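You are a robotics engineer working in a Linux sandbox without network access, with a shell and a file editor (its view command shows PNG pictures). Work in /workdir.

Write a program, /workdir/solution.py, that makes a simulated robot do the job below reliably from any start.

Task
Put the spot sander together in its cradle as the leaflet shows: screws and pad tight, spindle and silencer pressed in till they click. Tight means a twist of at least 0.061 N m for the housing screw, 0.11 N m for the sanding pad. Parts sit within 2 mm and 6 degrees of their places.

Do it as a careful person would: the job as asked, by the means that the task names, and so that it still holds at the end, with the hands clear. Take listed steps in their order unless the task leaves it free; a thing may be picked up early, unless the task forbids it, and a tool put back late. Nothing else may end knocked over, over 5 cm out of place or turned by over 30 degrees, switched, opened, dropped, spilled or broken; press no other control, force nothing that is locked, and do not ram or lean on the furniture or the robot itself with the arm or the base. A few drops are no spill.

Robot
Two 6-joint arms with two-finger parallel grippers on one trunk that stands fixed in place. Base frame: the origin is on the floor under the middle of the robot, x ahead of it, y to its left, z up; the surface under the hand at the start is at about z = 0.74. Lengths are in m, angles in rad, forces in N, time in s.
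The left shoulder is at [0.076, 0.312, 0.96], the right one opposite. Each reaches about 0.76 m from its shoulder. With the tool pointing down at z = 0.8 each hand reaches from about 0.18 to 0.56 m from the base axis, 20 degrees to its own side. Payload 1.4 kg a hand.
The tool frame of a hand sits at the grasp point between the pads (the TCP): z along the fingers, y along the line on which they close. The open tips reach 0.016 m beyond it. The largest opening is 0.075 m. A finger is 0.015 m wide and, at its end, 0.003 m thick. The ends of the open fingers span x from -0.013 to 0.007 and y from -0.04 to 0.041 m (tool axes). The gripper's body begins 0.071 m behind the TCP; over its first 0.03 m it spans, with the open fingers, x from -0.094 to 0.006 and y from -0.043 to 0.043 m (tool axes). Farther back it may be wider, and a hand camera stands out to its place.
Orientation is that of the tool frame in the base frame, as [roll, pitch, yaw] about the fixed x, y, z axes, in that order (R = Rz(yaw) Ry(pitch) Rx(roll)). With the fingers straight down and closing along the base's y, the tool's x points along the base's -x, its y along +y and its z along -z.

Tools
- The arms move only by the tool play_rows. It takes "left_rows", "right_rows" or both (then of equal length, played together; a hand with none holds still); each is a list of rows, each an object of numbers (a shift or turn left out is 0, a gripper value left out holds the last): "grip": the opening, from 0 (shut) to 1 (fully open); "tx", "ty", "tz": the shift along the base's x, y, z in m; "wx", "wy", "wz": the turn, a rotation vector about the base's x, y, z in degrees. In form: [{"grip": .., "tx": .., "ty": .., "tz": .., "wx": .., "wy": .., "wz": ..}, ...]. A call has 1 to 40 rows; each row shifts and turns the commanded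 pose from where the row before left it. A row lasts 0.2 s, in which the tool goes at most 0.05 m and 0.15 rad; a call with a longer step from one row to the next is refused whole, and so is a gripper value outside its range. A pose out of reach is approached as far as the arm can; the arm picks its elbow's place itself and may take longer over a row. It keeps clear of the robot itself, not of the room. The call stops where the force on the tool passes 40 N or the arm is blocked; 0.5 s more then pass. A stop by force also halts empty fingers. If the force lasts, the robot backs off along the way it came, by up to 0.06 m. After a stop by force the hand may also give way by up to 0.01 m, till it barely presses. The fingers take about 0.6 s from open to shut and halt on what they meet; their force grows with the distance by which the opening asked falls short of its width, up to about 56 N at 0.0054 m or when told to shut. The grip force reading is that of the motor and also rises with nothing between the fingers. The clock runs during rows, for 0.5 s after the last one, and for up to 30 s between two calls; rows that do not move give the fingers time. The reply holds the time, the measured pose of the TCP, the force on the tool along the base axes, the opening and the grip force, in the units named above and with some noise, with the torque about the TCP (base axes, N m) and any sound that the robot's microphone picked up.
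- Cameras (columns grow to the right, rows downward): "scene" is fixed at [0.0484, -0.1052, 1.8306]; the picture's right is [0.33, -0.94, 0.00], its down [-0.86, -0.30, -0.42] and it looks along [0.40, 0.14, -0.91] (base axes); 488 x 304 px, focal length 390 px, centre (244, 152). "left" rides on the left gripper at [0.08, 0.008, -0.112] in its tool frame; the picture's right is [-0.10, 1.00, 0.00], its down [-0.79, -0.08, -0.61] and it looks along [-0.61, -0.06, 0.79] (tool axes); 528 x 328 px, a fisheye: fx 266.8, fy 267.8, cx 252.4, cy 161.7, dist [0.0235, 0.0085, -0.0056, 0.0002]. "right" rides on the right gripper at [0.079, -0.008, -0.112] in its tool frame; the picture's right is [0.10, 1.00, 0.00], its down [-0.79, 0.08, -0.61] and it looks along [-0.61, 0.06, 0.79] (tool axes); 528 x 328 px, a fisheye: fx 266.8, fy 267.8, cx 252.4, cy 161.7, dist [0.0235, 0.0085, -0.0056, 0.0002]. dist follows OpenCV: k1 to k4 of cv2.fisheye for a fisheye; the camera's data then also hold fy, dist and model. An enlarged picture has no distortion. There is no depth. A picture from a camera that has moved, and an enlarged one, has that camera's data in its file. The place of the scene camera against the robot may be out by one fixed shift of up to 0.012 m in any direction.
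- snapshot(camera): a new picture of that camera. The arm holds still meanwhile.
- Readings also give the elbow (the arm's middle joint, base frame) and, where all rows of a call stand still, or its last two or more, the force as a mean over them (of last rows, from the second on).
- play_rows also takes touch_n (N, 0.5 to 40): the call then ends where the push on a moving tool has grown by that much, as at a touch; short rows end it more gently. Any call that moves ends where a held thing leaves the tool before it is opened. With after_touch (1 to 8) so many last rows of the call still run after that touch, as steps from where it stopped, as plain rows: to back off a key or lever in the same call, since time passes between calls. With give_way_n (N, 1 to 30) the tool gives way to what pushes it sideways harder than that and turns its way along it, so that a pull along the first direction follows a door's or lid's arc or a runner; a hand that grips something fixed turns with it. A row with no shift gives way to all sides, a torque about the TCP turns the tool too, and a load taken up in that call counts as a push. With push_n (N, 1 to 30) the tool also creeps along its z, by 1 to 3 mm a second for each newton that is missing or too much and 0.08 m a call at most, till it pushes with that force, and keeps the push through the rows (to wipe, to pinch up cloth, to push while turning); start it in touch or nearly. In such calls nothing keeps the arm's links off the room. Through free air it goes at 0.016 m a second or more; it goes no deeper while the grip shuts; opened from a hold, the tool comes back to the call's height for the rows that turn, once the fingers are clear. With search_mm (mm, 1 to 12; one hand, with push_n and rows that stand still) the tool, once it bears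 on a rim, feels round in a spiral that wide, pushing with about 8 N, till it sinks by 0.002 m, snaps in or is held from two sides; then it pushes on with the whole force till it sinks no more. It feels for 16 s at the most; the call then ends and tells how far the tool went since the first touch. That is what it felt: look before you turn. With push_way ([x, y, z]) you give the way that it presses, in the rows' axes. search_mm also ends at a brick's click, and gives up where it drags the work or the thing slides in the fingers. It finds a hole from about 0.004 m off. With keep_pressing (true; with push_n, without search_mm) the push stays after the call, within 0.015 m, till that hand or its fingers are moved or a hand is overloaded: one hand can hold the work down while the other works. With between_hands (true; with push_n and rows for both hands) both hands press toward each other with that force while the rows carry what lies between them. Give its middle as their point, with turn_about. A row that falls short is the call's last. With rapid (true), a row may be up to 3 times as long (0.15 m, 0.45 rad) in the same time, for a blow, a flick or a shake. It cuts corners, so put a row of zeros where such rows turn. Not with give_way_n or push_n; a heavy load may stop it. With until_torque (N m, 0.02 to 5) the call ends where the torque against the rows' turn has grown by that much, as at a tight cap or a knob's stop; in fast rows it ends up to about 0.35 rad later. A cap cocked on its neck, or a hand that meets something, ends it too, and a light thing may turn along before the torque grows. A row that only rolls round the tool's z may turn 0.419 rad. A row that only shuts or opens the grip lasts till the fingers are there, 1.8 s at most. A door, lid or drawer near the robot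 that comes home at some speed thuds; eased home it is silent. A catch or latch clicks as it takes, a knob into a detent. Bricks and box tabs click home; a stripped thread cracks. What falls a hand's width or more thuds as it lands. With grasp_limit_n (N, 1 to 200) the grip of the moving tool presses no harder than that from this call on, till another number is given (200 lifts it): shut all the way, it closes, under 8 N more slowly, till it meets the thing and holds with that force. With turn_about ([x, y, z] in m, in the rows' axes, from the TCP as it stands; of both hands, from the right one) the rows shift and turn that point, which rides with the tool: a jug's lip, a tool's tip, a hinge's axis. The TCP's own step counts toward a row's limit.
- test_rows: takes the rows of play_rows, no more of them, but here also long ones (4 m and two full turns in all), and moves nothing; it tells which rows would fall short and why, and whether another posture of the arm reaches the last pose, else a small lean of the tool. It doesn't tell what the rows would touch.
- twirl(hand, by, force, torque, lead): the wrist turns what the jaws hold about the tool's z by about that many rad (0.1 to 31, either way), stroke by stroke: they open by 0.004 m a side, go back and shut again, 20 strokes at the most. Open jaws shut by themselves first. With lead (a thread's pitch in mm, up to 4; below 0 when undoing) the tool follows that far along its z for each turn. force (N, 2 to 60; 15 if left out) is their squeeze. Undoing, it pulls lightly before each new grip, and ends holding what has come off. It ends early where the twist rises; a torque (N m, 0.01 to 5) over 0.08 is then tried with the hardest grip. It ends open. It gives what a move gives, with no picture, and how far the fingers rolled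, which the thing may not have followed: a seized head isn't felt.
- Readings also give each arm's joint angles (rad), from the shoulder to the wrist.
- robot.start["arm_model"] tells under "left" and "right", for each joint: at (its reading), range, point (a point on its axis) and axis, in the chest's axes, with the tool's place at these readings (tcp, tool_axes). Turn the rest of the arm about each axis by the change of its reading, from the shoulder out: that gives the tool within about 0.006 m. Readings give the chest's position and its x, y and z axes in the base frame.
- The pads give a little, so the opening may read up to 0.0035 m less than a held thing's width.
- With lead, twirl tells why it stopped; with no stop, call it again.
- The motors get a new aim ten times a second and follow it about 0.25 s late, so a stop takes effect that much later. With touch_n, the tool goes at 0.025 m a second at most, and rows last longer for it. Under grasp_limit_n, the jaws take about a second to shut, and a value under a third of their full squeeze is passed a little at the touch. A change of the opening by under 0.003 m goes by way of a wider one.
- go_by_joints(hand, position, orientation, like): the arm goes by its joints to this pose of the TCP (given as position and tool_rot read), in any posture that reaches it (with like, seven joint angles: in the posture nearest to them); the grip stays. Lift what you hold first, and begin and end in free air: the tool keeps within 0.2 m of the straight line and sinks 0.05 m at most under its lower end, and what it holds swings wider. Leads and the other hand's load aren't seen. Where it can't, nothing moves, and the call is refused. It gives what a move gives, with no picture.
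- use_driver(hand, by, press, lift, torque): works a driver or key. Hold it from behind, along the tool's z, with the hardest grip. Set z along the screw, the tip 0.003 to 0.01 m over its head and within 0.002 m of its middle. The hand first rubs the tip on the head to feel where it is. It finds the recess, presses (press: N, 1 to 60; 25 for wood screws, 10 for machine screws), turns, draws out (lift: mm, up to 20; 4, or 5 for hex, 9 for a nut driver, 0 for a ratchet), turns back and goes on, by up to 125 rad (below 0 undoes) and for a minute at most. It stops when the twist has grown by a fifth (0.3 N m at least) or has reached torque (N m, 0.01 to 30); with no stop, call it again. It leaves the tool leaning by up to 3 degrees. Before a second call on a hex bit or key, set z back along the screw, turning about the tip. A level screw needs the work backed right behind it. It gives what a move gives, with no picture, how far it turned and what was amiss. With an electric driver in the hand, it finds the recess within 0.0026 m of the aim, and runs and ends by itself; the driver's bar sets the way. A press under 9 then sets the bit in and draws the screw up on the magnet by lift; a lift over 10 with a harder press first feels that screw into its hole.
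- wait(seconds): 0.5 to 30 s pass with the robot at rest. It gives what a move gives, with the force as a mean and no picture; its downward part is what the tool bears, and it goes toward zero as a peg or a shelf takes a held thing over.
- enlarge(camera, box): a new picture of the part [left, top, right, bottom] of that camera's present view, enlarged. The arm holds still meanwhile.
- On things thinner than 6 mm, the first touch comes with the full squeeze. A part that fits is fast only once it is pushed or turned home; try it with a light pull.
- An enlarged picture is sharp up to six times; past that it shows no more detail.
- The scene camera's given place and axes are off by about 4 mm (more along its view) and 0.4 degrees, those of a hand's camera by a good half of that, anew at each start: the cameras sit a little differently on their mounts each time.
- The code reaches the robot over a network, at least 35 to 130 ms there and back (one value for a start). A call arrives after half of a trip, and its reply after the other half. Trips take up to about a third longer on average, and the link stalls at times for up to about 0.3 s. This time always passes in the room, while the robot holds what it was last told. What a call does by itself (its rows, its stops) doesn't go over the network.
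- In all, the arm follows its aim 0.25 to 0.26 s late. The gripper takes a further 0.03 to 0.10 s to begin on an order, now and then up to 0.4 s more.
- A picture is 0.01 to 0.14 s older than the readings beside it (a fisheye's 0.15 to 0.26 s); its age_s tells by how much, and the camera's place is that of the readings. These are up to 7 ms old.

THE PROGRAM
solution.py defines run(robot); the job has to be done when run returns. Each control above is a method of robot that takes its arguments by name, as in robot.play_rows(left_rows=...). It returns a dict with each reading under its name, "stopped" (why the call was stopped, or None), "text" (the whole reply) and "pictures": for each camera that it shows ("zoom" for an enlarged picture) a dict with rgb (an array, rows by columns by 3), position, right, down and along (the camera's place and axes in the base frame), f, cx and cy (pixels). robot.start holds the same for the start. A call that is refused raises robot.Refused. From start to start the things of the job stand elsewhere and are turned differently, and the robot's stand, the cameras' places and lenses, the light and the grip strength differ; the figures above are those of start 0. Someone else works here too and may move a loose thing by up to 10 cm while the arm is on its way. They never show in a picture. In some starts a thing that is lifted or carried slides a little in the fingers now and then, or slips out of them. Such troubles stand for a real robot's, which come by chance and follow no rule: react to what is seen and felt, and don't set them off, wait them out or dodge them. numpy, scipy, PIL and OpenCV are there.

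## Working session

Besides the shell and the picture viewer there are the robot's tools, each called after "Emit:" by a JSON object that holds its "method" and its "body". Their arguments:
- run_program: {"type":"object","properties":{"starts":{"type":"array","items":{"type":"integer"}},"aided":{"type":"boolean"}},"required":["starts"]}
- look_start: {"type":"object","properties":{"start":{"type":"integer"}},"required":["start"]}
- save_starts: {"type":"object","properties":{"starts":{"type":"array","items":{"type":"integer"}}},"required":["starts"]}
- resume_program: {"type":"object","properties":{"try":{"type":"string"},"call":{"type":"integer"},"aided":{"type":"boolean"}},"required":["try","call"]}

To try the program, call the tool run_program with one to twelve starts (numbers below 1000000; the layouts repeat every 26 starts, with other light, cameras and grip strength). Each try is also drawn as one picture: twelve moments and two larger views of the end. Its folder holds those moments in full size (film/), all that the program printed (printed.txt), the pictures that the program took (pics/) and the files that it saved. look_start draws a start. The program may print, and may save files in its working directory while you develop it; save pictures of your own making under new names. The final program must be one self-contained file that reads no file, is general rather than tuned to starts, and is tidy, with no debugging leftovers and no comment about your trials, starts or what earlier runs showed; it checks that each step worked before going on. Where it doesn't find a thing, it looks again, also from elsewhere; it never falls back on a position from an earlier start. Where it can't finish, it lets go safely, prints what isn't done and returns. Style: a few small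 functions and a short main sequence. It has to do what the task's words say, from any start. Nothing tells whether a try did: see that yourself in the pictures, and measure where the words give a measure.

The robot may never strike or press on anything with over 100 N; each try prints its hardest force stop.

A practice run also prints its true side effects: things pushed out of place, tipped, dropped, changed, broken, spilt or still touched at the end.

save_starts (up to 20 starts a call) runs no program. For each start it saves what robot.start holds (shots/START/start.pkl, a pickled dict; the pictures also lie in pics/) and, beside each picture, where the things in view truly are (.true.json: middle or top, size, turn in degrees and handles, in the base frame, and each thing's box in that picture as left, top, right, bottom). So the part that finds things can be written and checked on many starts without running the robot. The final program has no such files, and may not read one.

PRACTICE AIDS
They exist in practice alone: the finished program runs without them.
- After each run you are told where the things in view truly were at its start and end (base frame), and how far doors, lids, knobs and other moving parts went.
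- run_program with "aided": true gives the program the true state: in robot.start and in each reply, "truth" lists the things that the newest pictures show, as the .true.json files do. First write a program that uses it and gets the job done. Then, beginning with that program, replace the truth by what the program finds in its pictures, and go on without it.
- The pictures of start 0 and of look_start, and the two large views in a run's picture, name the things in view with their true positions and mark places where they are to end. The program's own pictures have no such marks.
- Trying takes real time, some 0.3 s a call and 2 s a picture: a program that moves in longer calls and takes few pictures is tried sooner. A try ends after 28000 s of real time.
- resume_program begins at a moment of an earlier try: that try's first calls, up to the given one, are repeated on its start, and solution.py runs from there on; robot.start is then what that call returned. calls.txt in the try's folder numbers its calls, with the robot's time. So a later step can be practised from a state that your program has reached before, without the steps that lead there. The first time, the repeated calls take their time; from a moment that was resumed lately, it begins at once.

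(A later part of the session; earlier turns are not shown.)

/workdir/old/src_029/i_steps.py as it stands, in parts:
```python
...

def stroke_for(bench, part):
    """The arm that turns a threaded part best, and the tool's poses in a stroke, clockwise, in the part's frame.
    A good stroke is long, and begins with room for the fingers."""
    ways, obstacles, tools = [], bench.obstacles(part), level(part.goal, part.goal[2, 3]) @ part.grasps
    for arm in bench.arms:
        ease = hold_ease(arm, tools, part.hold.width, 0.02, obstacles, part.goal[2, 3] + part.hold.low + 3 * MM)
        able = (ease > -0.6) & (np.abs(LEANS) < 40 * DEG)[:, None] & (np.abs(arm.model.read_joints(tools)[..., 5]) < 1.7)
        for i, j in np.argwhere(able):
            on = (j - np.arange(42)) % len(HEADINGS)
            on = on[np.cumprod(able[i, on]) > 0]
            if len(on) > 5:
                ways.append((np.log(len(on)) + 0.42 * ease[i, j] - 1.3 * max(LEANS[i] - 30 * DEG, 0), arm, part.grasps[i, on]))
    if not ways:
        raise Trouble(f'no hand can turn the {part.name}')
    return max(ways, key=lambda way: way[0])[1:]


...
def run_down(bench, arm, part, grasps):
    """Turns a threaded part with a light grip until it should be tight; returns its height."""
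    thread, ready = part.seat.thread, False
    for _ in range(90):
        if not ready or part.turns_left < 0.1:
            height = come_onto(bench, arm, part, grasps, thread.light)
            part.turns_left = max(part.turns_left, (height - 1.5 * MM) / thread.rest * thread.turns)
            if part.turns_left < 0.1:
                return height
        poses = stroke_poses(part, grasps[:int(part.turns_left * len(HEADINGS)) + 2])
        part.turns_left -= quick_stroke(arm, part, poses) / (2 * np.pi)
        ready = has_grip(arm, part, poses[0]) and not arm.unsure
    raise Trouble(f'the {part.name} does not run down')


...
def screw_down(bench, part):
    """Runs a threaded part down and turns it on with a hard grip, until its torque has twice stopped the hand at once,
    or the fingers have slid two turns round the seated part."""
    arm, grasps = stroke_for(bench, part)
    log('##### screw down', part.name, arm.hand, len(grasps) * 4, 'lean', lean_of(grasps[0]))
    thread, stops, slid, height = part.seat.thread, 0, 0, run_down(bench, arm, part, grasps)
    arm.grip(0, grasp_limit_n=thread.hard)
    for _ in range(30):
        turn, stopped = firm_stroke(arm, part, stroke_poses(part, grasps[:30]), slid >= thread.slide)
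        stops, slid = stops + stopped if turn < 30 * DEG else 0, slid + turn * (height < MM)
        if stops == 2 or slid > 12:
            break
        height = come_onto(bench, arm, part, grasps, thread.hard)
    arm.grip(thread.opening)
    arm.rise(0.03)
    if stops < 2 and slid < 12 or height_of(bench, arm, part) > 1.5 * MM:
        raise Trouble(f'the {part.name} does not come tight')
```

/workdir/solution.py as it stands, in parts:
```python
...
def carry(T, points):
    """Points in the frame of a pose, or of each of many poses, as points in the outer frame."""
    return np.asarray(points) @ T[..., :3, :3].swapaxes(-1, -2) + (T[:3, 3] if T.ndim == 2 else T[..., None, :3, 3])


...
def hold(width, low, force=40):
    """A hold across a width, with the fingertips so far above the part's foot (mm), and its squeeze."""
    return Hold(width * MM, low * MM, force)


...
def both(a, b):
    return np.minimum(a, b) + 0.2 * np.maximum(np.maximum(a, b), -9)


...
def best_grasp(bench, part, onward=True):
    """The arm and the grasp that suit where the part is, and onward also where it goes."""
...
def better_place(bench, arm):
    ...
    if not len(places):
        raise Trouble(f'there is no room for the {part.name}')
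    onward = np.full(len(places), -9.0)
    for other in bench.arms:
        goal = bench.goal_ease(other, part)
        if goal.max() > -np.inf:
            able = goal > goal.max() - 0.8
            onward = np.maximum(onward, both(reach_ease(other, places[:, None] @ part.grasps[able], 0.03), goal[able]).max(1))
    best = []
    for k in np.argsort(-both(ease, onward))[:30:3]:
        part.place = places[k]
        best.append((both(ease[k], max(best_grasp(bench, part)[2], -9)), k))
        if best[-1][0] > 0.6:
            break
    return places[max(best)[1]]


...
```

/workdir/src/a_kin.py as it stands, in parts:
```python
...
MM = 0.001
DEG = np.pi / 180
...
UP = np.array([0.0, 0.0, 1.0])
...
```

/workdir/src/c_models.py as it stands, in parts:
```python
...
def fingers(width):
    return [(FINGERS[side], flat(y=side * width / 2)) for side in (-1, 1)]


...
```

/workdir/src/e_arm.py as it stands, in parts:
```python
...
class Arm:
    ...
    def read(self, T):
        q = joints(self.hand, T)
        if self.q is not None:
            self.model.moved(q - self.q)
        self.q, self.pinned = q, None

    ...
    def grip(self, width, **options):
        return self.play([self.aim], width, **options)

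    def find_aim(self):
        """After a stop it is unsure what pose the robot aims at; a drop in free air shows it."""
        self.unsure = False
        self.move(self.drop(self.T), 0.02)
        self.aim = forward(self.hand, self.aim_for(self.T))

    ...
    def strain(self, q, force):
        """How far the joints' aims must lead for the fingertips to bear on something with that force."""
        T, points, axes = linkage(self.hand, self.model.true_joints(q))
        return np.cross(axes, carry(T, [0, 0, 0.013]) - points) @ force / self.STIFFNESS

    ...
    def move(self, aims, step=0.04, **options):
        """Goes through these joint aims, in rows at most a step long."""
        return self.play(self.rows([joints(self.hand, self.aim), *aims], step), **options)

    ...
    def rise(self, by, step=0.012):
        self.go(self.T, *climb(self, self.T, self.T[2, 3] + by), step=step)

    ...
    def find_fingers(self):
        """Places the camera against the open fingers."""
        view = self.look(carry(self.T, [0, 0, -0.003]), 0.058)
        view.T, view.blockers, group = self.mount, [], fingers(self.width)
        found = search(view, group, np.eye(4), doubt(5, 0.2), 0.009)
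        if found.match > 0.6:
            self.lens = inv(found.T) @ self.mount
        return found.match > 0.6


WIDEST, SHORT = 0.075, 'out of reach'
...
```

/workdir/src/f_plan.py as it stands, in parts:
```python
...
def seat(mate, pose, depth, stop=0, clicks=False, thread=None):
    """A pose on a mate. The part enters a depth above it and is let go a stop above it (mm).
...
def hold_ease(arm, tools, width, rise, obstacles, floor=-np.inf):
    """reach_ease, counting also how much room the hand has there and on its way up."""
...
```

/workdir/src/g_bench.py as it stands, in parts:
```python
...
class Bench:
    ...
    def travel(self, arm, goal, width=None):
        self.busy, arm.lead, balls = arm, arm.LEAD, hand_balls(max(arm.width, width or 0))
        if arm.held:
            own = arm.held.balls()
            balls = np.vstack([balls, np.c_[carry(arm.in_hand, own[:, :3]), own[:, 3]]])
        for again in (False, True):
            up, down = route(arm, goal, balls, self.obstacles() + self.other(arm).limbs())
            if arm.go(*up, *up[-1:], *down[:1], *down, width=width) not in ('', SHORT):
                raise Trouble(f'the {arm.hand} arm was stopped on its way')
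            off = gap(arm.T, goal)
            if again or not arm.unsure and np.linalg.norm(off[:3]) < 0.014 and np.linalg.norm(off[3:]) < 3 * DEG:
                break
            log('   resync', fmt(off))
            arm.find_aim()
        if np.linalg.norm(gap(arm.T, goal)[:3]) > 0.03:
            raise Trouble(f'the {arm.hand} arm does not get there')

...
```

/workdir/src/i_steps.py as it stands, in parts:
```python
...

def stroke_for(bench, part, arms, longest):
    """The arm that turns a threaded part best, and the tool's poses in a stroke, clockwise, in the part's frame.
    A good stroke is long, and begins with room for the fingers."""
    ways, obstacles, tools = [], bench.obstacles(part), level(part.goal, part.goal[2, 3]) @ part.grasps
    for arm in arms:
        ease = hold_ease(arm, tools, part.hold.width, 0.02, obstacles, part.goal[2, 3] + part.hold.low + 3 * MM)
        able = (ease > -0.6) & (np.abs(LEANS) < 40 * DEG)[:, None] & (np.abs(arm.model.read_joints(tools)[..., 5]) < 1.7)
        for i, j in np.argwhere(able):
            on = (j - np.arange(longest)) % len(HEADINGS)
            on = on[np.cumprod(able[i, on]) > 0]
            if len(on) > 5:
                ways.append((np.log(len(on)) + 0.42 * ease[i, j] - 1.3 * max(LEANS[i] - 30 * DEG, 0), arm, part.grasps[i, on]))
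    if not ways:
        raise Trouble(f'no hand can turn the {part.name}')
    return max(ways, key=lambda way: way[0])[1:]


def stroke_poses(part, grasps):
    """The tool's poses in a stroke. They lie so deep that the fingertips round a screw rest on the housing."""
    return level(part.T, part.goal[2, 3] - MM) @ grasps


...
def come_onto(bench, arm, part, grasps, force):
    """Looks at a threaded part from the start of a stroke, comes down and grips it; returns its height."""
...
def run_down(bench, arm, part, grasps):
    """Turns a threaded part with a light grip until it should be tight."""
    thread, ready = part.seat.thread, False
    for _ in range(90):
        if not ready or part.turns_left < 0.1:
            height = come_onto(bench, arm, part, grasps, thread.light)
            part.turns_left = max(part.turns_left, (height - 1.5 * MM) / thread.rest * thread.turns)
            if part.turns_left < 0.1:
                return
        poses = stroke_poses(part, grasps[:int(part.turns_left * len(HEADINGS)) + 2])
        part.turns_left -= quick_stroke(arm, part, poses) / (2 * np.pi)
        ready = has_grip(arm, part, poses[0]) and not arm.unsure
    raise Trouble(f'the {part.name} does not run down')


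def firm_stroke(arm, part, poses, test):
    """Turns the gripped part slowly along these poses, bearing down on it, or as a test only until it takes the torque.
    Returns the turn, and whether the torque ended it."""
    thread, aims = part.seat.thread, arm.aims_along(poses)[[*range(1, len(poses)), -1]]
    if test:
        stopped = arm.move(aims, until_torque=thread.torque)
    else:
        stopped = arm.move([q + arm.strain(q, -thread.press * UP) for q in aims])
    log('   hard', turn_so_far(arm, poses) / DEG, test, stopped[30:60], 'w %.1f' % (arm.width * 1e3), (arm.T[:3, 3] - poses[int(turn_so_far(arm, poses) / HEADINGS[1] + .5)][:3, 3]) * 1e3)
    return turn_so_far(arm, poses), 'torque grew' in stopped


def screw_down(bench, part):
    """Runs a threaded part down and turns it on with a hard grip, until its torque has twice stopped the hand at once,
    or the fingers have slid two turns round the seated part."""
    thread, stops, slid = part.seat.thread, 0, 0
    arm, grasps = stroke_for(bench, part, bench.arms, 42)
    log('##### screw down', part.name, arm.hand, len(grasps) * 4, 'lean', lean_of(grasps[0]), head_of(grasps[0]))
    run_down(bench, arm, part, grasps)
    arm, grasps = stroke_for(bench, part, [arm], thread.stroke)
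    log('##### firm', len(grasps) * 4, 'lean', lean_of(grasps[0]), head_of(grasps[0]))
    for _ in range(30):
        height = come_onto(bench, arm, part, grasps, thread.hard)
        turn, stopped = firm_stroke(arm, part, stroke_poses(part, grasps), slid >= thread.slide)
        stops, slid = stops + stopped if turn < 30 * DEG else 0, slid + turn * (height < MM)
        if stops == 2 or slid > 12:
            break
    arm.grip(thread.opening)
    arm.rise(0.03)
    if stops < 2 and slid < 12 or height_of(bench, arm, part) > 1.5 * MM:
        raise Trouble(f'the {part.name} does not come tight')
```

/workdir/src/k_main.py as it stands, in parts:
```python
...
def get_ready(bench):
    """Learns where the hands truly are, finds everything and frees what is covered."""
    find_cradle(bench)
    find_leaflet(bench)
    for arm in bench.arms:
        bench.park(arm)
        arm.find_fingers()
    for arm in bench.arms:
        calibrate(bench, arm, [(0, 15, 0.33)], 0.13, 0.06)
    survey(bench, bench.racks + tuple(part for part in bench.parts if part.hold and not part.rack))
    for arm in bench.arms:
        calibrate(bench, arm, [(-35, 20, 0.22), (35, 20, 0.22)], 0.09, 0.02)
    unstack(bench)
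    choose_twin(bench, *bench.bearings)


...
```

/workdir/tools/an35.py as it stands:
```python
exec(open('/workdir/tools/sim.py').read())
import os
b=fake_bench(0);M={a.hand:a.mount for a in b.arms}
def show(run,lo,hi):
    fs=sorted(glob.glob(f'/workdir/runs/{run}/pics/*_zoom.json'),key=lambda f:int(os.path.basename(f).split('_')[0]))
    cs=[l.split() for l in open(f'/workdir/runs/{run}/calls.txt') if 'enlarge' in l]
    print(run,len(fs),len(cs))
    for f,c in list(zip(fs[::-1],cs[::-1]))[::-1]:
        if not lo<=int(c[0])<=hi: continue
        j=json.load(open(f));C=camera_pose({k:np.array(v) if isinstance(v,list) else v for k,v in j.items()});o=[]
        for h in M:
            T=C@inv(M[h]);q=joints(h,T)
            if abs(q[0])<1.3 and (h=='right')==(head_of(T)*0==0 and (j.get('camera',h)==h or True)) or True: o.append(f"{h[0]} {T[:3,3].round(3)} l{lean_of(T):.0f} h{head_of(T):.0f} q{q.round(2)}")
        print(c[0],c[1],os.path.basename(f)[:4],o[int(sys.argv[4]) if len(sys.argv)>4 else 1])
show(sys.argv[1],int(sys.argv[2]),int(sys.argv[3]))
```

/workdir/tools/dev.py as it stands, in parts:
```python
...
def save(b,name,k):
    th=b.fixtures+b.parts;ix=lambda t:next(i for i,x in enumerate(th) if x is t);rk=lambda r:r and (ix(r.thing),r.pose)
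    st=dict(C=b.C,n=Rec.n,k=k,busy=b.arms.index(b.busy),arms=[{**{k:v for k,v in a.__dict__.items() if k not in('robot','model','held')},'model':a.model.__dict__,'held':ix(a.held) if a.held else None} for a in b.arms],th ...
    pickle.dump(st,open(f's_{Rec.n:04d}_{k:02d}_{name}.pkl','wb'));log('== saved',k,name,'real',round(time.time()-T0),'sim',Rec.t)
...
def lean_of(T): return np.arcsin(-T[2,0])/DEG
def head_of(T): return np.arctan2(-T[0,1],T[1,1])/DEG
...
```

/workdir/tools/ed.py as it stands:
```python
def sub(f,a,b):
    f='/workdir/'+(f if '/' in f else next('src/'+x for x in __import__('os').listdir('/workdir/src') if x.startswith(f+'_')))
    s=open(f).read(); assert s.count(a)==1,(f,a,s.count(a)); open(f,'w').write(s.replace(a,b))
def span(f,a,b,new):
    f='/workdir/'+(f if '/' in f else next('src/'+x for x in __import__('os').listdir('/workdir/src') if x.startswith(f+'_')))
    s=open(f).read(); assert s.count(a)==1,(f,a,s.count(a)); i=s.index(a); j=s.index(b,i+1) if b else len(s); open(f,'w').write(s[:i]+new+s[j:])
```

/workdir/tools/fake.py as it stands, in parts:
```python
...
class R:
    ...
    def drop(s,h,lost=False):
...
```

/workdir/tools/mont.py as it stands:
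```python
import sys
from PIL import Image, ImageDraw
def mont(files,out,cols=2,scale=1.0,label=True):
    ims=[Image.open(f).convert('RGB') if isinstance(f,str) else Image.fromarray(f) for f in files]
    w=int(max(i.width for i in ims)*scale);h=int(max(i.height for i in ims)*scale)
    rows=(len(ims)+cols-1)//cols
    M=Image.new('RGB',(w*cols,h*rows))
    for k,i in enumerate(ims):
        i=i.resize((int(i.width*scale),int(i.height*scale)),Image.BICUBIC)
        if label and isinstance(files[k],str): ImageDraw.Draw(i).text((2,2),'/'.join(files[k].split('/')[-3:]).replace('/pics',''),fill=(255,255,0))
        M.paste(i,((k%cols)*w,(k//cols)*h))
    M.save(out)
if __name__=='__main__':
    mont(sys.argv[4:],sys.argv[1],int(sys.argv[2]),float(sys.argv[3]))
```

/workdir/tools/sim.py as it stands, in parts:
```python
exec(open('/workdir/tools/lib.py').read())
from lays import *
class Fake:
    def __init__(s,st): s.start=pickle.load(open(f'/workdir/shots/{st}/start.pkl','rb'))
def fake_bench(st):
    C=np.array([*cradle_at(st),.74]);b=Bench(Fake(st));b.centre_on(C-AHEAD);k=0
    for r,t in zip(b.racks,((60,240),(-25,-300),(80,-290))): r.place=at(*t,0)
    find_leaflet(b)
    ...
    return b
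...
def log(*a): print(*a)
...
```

View /tmp/m1.png

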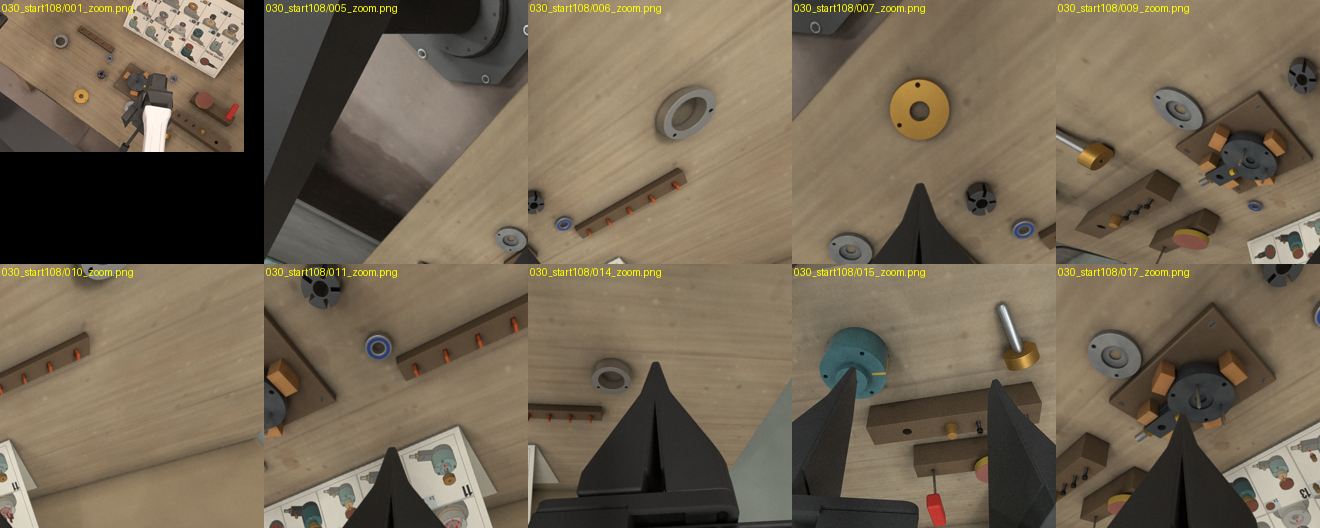

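```bash
cd /workdir && python3 - <<'E'
exec(open('/workdir/tools/ed.py').read())
sub('e','''        """Places the camera against the open fingers."""
''','''        """Places the camera against the open fingers."""
        if self.width < WIDEST - 2 * MM:
            self.grip(WIDEST)
''')
sub('e','''    def find_aim(self):
        """After a stop it is unsure what pose the robot aims at; a drop in free air shows it."""
        self.unsure = False
        self.move(self.drop(self.T), 0.02)''','''    def find_aim(self, T):
        """After a stop it is unsure what pose the robot aims at; a drop to T in free air shows it."""
        self.unsure = False
        self.move(self.drop(T), 0.02)''')
sub('g','for again in (False, True):','for last in (False, False, True):')
sub('g','if again or not arm.unsure','if last or not arm.unsure')
sub('g','arm.find_aim()','arm.find_aim(goal if off[2] > 0 else arm.T)')
sub('i','def stroke_for(bench, part, arms, longest):','def stroke_for(bench, part):')
sub('i','''    for arm in arms:
        ease = hold_ease(arm, tools''','''    for arm in bench.arms:
        ease = hold_ease(arm, tools''')
sub('i','np.arange(longest)','np.arange(42)')
sub('i','''until it should be tight."""''','''until it should be tight; returns its height."""''')
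sub('i','''            if part.turns_left < 0.1:
                return
''','''            if part.turns_left < 0.1:
                return height
''')
sub('i',"stopped = arm.move([q + arm.strain(q, -thread.press * UP) for q in aims])","stopped = arm.move([q + arm.strain(q, -thread.press * UP) for q in aims] + [aims[-1]])")
span('i','    thread, stops, slid = part.seat.thread, 0, 0','    arm.grip(thread.opening)\n    arm.rise(0.03)','''    arm, grasps = stroke_for(bench, part)
    log('##### screw down', part.name, arm.hand, len(grasps) * 4, 'lean', lean_of(grasps[0]), head_of(grasps[0]))
    thread, stops, slid, height = part.seat.thread, 0, 0, run_down(bench, arm, part, grasps)
    arm.grip(0, grasp_limit_n=thread.hard)
    for _ in range(30):
        turn, stopped = firm_stroke(arm, part, stroke_poses(part, grasps[:thread.stroke]), slid >= thread.slide)
        stops, slid = stops + stopped if turn < 30 * DEG else 0, slid + turn * (height < MM)
        if stops == 2 or slid > 12:
            break
        height = come_onto(bench, arm, part, grasps, thread.hard)
''')
E
grep -n "find_aim" src/*.py; grep -n "def gap" -A4 src/a_kin.py; for s in 104 113 114 122; do echo $s; python3 tools/an35.py 030_start$s 560 760 1 | tr -d '[]' | awk '$7>0.83&&$7<0.88&&$6>-0.02&&$6<0.01&&$5>0.45&&$5<0.495{printf "%s:%s,%s ",$1,$8,$9} END{print ""}' | cut -c1-300; done; python3 tools/an35.py 030_start114 800 870 1 | cut -c1-52; python3 tools/mont.py /tmp/m1.png 4 0.6 runs/030_start113/pics/{909,913,922,927}_zoom.png >/dev/null
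```

```text
src/e_arm.py:161:    def find_aim(self, T):
src/g_bench.py:108:            arm.find_aim(goal if off[2] > 0 else arm.T)
67:def gap(A, B):
68-    """The nudge that takes A to B."""
69-    return np.r_[B[:3, 3] - A[:3, 3], rotvec(B[:3, :3] @ A[:3, :3].T)]
70-
71-
104

113
579:l29,h110 587:l28,h30 596:l28,h30 605:l28,h31 614:l28,h31 623:l28,h30 632:l27,h30 641:l28,h30 650:l28,h31 657:l28,h29 
114

122

leaflet 0.39621922 [169.00 -50.00 0.00 0.00 0.00 -0.
030_start114 256 256
803 1537.7 864_ r [ 0.41 -0.16  0.78] l10 h9 q[ 0.36
811 1565.2 872_ r [0.39 0.12 0.82] l-36 h38 q[ 0.88 
815 1570.1 876_ r [0.39 0.12 0.79] l-37 h40 q[ 0.89 
822 1584.0 883_ r [0.32 0.13 0.95] l-3 h-48 q[0.93 1
823 1584.3 884_ r [0.32 0.13 0.95] l-3 h-48 q[0.93 1
824 1584.4 885_ r [0.32 0.13 0.95] l-3 h-48 q[0.93 1
825 1584.6 886_ r [0.32 0.13 0.95] l-3 h-48 q[0.93 1
827 1601.7 888_ r [0.32 0.28 0.95] l-7 h-18 q[ 1.06 
828 1602.0 889_ r [0.32 0.28 0.95] l-7 h-18 q[ 1.06 
829 1602.1 890_ r [0.32 0.28 0.95] l-7 h-18 q[ 1.06 
830 1602.2 891_ r [0.32 0.28 0.95] l-7 h-18 q[ 1.06 
832 1608.3 893_ r [0.37 0.14 0.82] l-36 h46 q[ 0.94 
836 1613.7 897_ r [0.37 0.14 0.79] l-37 h46 q[ 0.94 
838 1620.9 900_ r [0.51 0.02 0.92] l39 h-42 q[ 0.74 
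840 1623.2 902_ r [0.51 0.01 0.91] l40 h-41 q[ 0.74 
842 1625.6 904_ r [0.51 0.02 0.91] l40 h-40 q[ 0.74 
844 1628.7 906_ r [0.51 0.02 0.9 ] l41 h-40 q[ 0.75 
846 1633.4 908_ r [0.51 0.01 0.84] l41 h-40 q[ 0.74 
853 1644.9 915_ r [0.51 0.02 0.89] l39 h-41 q[ 0.74 
856 1651.9 918_ r [ 0.48 -0.3   0.83] l9 h2 q[-0.01 
860 1658.0 922_ r [ 0.48 -0.29  0.81] l10 h2 q[-0.  
862 1660.5 924_ r [ 0.48 -0.29  0.84] l9 h2 q[ 0.   
864 1663.2 926_ r [ 0.51 -0.07  0.83] l8 h6 q[ 0.46 
866 1666.2 928_ r [ 0.51 -0.06  0.82] l9 h6 q[ 0.46 
868 1668.5 930_ r [ 0.51 -0.06  0.81] l10 h6 q[ 0.47
870 1671.1 932_ r [ 0.51 -0.07  0.81] l9 h6 q[ 0.47 
```

View /tmp/m1.png

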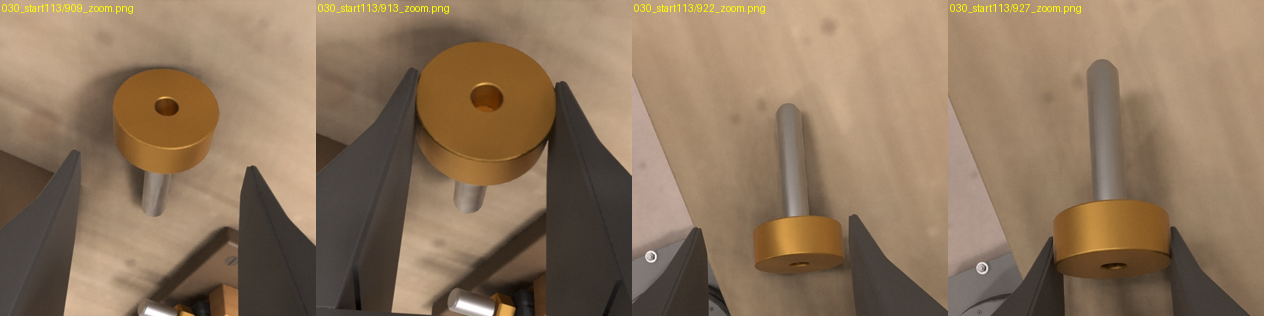

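```bash
cd /workdir && python3 - <<'E'
exec(open('/workdir/tools/ed.py').read())
sub('h','''    best = []
    for k in np.argsort(-both(ease, onward))[:30:3]:
        part.place = places[k]
        best.append((both(ease[k], max(best_grasp(bench, part)[2], -9)), k))''','''    best, near_edge = [], 4 * np.maximum(0.38 - (carry(places, [part.hold.low * UP])[:, 0] - arm.model.base)[:, 0], 0)
    for k in np.argsort(near_edge - both(ease, onward))[:30:3]:
        part.place = places[k]
        best.append((both(ease[k], max(best_grasp(bench, part)[2], -9)) - near_edge[k], k))''')
E
(timeout 200 python3 tools/fake.py 9 > /tmp/f0.txt 2>&1 & timeout 200 python3 tools/fake.py 10 > /tmp/f21.txt 2>&1; wait); for f in /tmp/f0.txt /tmp/f21.txt; do grep -v "hard\|rotor\|few edges\|## vane" $f | sed 's/np.float64//g;s/np.int64//g' | cut -c1-110 | tail -19; done; python3 tools/final.py; cp solution.py old/solution_031.py; cp -r src old/src_031
```

```text
   better place [((1.0639127939786241), (178))] [-130.00 -340.00 0.00 0.00 0.00 48.00]
   [world] on table housing [-136.09 -340.89 0.00 0.00 0.00 48.17]
##### housing right ease 0.89 direct True lean 24.0
##### screw right ease 0.57 direct True lean 36.0
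##### screw right ease 0.95 direct True lean 24.0
##### screw right ease 0.57 direct True lean 36.0
##### screw down screw left 116 lean 30.0 -32.0
##### screw down screw right 164 lean 30.0 76.0
##### screw down screw left 52 lean 30.0 -40.0
##### spindle left ease 0.3 direct False lean 42.0
   better place [((0.47637155498695205), (173)), ((-0.07582979054608219), (158)), ((0.4431375716031759), (175)
   [world] on table spindle [-137.80 -164.70 4.94 55.24 61.26 -70.45]
##### spindle right ease 0.31 direct True lean 42.0
   clicked True [-0.01 -0.01 -0.59 -0.01 0.05 -0.17]
##### silencer right ease 1.17 direct True lean 12.0
   clicked True [0.00 -0.01 -0.00 0.41 0.19 0.00]
##### pad right ease 0.95 direct True lean 24.0
##### screw down pad left 124 lean 30.0 -12.0
sim 1494 off: []
##### grey plate right ease 0.95 direct True lean 24.0
##### second bearing left ease 1.11 direct True lean 18.0
##### housing right ease 0.65 direct True lean 30.0
##### screw right ease 0.57 direct True lean 36.0
##### screw right ease 0.95 direct True lean 24.0
##### screw right ease 0.57 direct True lean 36.0
##### screw down screw left 116 lean 30.0 -32.0
##### screw down screw right 164 lean 30.0 76.0
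##### screw down screw left 52 lean 30.0 -40.0
##### spindle right ease -0.35 direct False lean 66.0
   better place [((0.1102454916113732), (235)), ((0.5065809451756047), (84)), ((0.39197271812363127), (186)), 
   [world] on table spindle [-177.95 47.64 4.94 -31.83 71.41 40.59]
##### spindle left ease 0.32 direct True lean 42.0
   clicked True [-0.01 -0.00 -0.19 0.32 -0.07 0.11]
##### silencer right ease 1.17 direct True lean 12.0
   clicked True [0.01 -0.01 -0.07 0.39 0.26 0.02]
##### pad right ease 0.95 direct True lean 24.0
##### screw down pad left 124 lean 30.0 -12.0
sim 1455 off: []
unused def run
undefined set()
2149 lines, longest 143
DUPLICATES []
```

Emit:
{"method": "run_program", "body": {"starts": [134,146,147,139]}}

```text
start 134: the program ran to its end; ended at 1770 s after 950 calls; force stops 0; side effects: none; picture: runs/031_start134/film.png
truly, at the start (base frame, m): ball bearing middle [0.536, 0.105, 0.744], turned 90.0 degrees; ball bearing middle [0.615, -0.147, 0.744], turned 71.0 degrees; bronze end plate middle [0.343, 0.104, 0.744], turned 23.0 degrees; slotted rotor middle [0.46, 0.093, 0.751], turned 133.0 degrees; motor cylinder middle [0.477, 0.306, 0.75], turned -176.0 degrees; grey end plate middle [0.419, -0.081, 0.744], turned 70.0 degrees; motor housing middle [0.374, -0.444, 0.768], turned 82.0 degrees; housing screw middle [0.485, -0.24, 0.777], turned -90.0 degrees; housing screw middle [0.485, -0.272, 0.777], turned -90.0 degrees; housing screw middle [0.485, -0.304, 0.777], turned -90.0 degrees; sander spindle middle [0.375, -0.253, 0.754], turned 107.0 degrees; exhaust silencer middle [0.485, -0.342, 0.79], turned -90.0 degrees; sanding pad middle [0.59, -0.285, 0.789], turned -90.0 degrees; sander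 head middle [0.51, -0.079, 0.782], turned -90.0 degrees; tee handle hex key middle [0.589, -0.383, 0.806], turned -90.0 degrees
truly, at the end (base frame, m): ball bearing middle [0.51, -0.041, 0.813], turned 64.0 degrees; ball bearing middle [0.511, -0.041, 0.779], turned 81.0 degrees; bronze end plate middle [0.511, -0.041, 0.782], turned -90.0 degrees; slotted rotor middle [0.51, -0.041, 0.795], turned 57.0 degrees; grey end plate middle [0.511, -0.041, 0.81], turned -90.0 degrees; motor housing middle [0.511, -0.041, 0.806], turned -90.0 degrees; housing screw middle [0.511, -0.008, 0.799], turned 173.0 degrees; housing screw middle [0.482, -0.057, 0.799], turned 147.0 degrees; housing screw middle [0.539, -0.057, 0.799], turned 175.0 degrees; sander spindle middle [0.51, -0.04, 0.812], turned 95.0 degrees; exhaust silencer middle [0.51, -0.106, 0.783], turned -63.0 degrees; sanding pad middle [0.51, -0.04, 0.855], turned -59.0 degrees; tee handle hex key middle [0.589, -0.383, 0.806], turned -90.0 degrees; sander head middle [0.51, -0.079, 0.782], turned -90.0 degrees

start 146: the program ran to its end; ended at 2052 s after 1091 calls; force stops 0; side effects: none; picture: runs/031_start146/film.png
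truly, at the start (base frame, m): ball bearing middle [0.325, 0.034, 0.744], turned 20.0 degrees; ball bearing middle [0.401, -0.061, 0.744], turned -14.0 degrees; bronze end plate middle [0.522, 0.419, 0.744], turned 25.0 degrees; slotted rotor middle [0.627, -0.024, 0.751], turned -145.0 degrees; motor cylinder middle [0.493, 0.261, 0.75], turned -173.0 degrees; grey end plate middle [0.334, -0.277, 0.744], turned 129.0 degrees; motor housing middle [0.346, -0.146, 0.768], turned -118.0 degrees; housing screw middle [0.485, -0.19, 0.777], turned -90.0 degrees; housing screw middle [0.485, -0.222, 0.777], turned -90.0 degrees; housing screw middle [0.485, -0.254, 0.777], turned -90.0 degrees; sander spindle middle [0.526, -0.125, 0.754], turned -62.0 degrees; exhaust silencer middle [0.485, -0.292, 0.79], turned -90.0 degrees; sanding pad middle [0.59, -0.235, 0.789], turned -90.0 degrees; tee handle hex key middle [0.589, -0.333, 0.806], turned -90.0 degrees
truly, at the end (base frame, m): ball bearing middle [0.511, 0.011, 0.813], turned -1.0 degrees; ball bearing middle [0.51, 0.011, 0.779], turned -47.0 degrees; bronze end plate middle [0.511, 0.011, 0.782], turned -91.0 degrees; slotted rotor middle [0.511, 0.011, 0.795], turned -160.0 degrees; grey end plate middle [0.511, 0.011, 0.81], turned -91.0 degrees; motor housing middle [0.511, 0.01, 0.806], turned -90.0 degrees; housing screw middle [0.511, 0.043, 0.799], turned 162.0 degrees; housing screw middle [0.482, -0.006, 0.799], turned -122.0 degrees; housing screw middle [0.539, -0.006, 0.799], turned -156.0 degrees; sander spindle middle [0.511, 0.011, 0.812], turned -167.0 degrees; exhaust silencer middle [0.511, -0.055, 0.783], turned -78.0 degrees; sanding pad middle [0.511, 0.011, 0.855], turned -62.0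 degrees; tee handle hex key middle [0.589, -0.333, 0.806], turned -90.0 degrees; sander head middle [0.511, -0.028, 0.782], turned -90.0 degrees
Setback: the housing is not where it was.
Setback: the hand does not get to the spindle.

start 147: the program ran to its end; ended at 1977 s after 1073 calls; force stops 0; side effects: none; picture: runs/031_start147/film.png
truly, at the start (base frame, m): ball bearing middle [0.35, -0.007, 0.744], turned 176.0 degrees; ball bearing middle [0.414, 0.212, 0.744], turned 19.0 degrees; bronze end plate middle [0.361, 0.293, 0.744], turned 49.0 degrees; slotted rotor middle [0.476, 0.125, 0.751], turned 37.0 degrees; motor cylinder middle [0.331, 0.067, 0.75], turned 7.0 degrees; rotor vane middle [0.57, 0.284, 0.757], turned 0.0 degrees; grey end plate middle [0.418, 0.047, 0.744], turned 81.0 degrees; motor housing middle [0.549, -0.486, 0.768], turned 65.0 degrees; housing screw middle [0.485, -0.19, 0.777], turned -90.0 degrees; housing screw middle [0.485, -0.222, 0.777], turned -90.0 degrees; housing screw middle [0.485, -0.254, 0.777], turned -90.0 degrees; sander spindle middle [0.387, -0.237, 0.754], turned 176.0 degrees; exhaust silencer middle [0.485, -0.292, 0.79], turned -90.0 degrees; sanding pad middle [0.59, -0.235, 0.789], turned -90.0 degrees; tee handle hex key middle [0.589, -0.333, 0.806], turned -90.0 degrees; sander head middle [0.51, -0.029, 0.782], turned -90.0 degrees
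truly, at the end (base frame, m): ball bearing middle [0.51, 0.009, 0.813], turned -169.0 degrees; ball bearing middle [0.51, 0.008, 0.779], turned 34.0 degrees; bronze end plate middle [0.51, 0.009, 0.782], turned -90.0 degrees; slotted rotor middle [0.51, 0.009, 0.795], turned 127.0 degrees; motor cylinder middle [0.51, 0.009, 0.796], turned -90.0 degrees; grey end plate middle [0.51, 0.009, 0.81], turned -90.0 degrees; motor housing middle [0.511, 0.009, 0.806], turned -90.0 degrees; housing screw middle [0.51, 0.042, 0.799], turned 179.0 degrees; housing screw middle [0.482, -0.008, 0.799], turned 160.0 degrees; housing screw middle [0.539, -0.007, 0.799], turned -149.0 degrees; sander spindle middle [0.51, 0.009, 0.812], turned 172.0 degrees; exhaust silencer middle [0.511, -0.057, 0.783], turned -86.0 degrees; sanding pad middle [0.51, 0.009, 0.855], turned -62.0 degrees; tee handle hex key middle [0.589, -0.333, 0.806], turned -90.0 degrees; sander head middle [0.51, -0.03, 0.782], turned -90.0 degrees
Setback: the fingers missed the first bearing.
Setback: the fingers missed the first bearing.

start 139: the program ran to its end; ended at 1821 s after 981 calls; force stops 0; side effects: none; picture: runs/031_start139/film.png
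truly, at the start (base frame, m): ball bearing middle [0.408, 0.203, 0.744], turned -178.0 degrees; ball bearing middle [0.572, -0.145, 0.744], turned 132.0 degrees; bronze end plate middle [0.701, 0.368, 0.744], turned 59.0 degrees; slotted rotor middle [0.459, 0.349, 0.751], turned 163.0 degrees; motor cylinder middle [0.49, 0.234, 0.75], turned 162.0 degrees; grey end plate middle [0.414, 0.097, 0.744], turned -132.0 degrees; motor housing middle [0.38, -0.409, 0.768], turned 13.0 degrees; housing screw middle [0.485, -0.19, 0.777], turned -90.0 degrees; housing screw middle [0.485, -0.222, 0.777], turned -90.0 degrees; housing screw middle [0.485, -0.254, 0.777], turned -90.0 degrees; sander spindle middle [0.424, -0.149, 0.754], turned -79.0 degrees; exhaust silencer middle [0.485, -0.292, 0.79], turned -90.0 degrees; sanding pad middle [0.59, -0.235, 0.789], turned -90.0 degrees; tee handle hex key middle [0.589, -0.333, 0.806], turned -90.0 degrees
truly, at the end (base frame, m): ball bearing middle [0.511, 0.01, 0.779], turned -161.0 degrees; ball bearing middle [0.511, 0.011, 0.813], turned 155.0 degrees; bronze end plate middle [0.511, 0.01, 0.782], turned -90.0 degrees; slotted rotor middle [0.511, 0.011, 0.795], turned -167.0 degrees; grey end plate middle [0.511, 0.01, 0.81], turned -90.0 degrees; motor housing middle [0.511, 0.011, 0.806], turned -90.0 degrees; housing screw middle [0.51, 0.043, 0.799], turned -165.0 degrees; housing screw middle [0.482, -0.006, 0.799], turned 100.0 degrees; housing screw middle [0.539, -0.006, 0.799], turned 101.0 degrees; sander spindle middle [0.511, 0.01, 0.812], turned 81.0 degrees; exhaust silencer middle [0.511, -0.056, 0.783], turned -178.0 degrees; sanding pad middle [0.511, 0.01, 0.855], turned -61.0 degrees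; tee handle hex key middle [0.589, -0.333, 0.806], turned -90.0 degrees; sander head middle [0.511, -0.029, 0.782], turned -90.0 degrees
```

```bash
cd /workdir; cmp solution.py runs/031_start139/solution.py && cmp solution.py old/solution_031.py && echo "solution.py is the file that ran"; grep -nE "open\(|pickle|truth|start ?[0-9]+|VERBOSE|^ *log\(" solution.py | head; python3 - <<'E'
from PIL import Image
R={134:((173,147,175),57,-59),146:((162,-122,-156),-160,-62),147:((179,160,-149),127,-62),139:((-165,100,101),-167,-61)}
for s,(y,r,p) in R.items(): print(s,'screws turned past seating by',[(-65-a)%360 for a in y],'| rotor off by',(r+18+36)%72-36,'(mod 72)',(r+18+18)%36-18,'(mod 36) | pad yaw',p)
out=Image.new('RGB',(1280,800))
for k,s in enumerate(R): out.paste(Image.open(f'runs/031_start{s}/film.png').crop((0,600,640,1000)),(k%2*640,k//2*400))
out.save('/tmp/ends.png')
E
```

```text
solution.py is the file that ran
134 screws turned past seating by [122, 148, 120] | rotor off by 3 (mod 72) 3 (mod 36) | pad yaw -59
146 screws turned past seating by [133, 57, 91] | rotor off by 2 (mod 72) 2 (mod 36) | pad yaw -62
147 screws turned past seating by [116, 135, 84] | rotor off by 1 (mod 72) 1 (mod 36) | pad yaw -62
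139 screws turned past seating by [100, 195, 194] | rotor off by -5 (mod 72) -5 (mod 36) | pad yaw -61
```

View /tmp/ends.png

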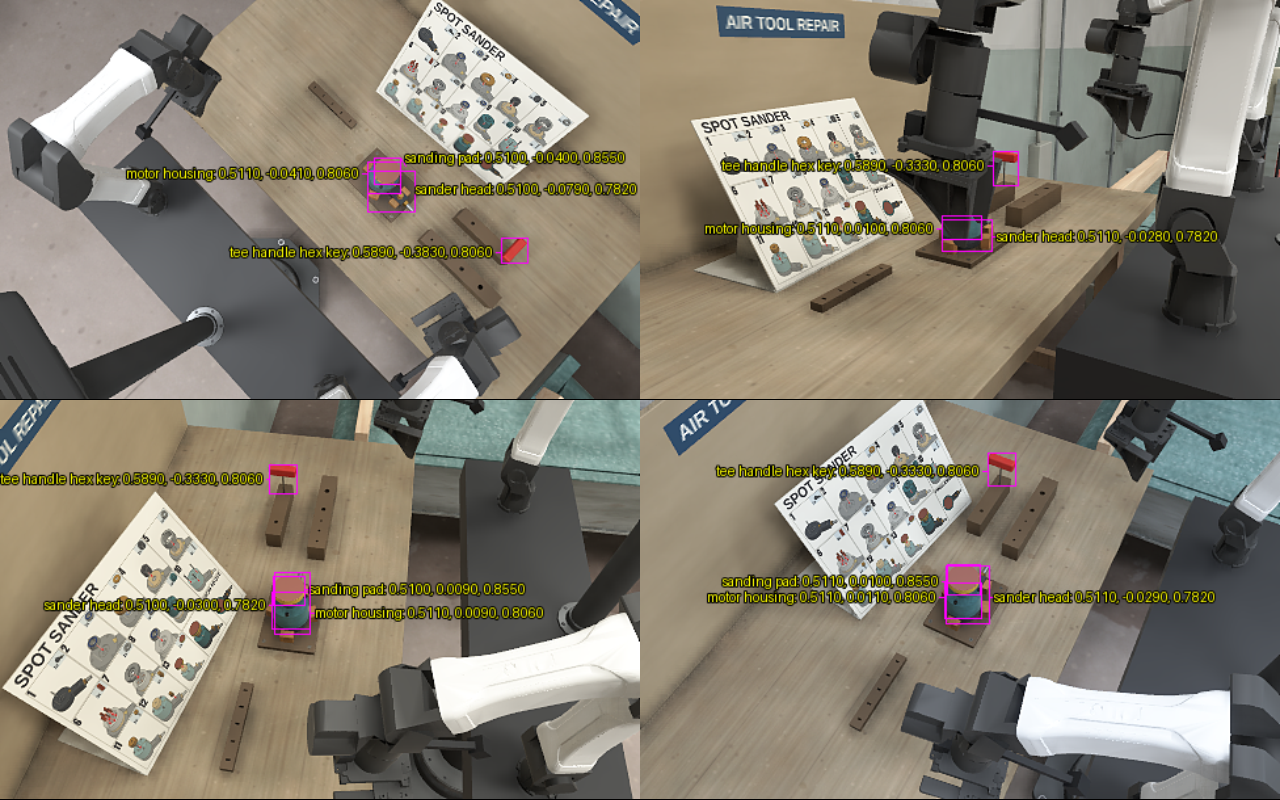

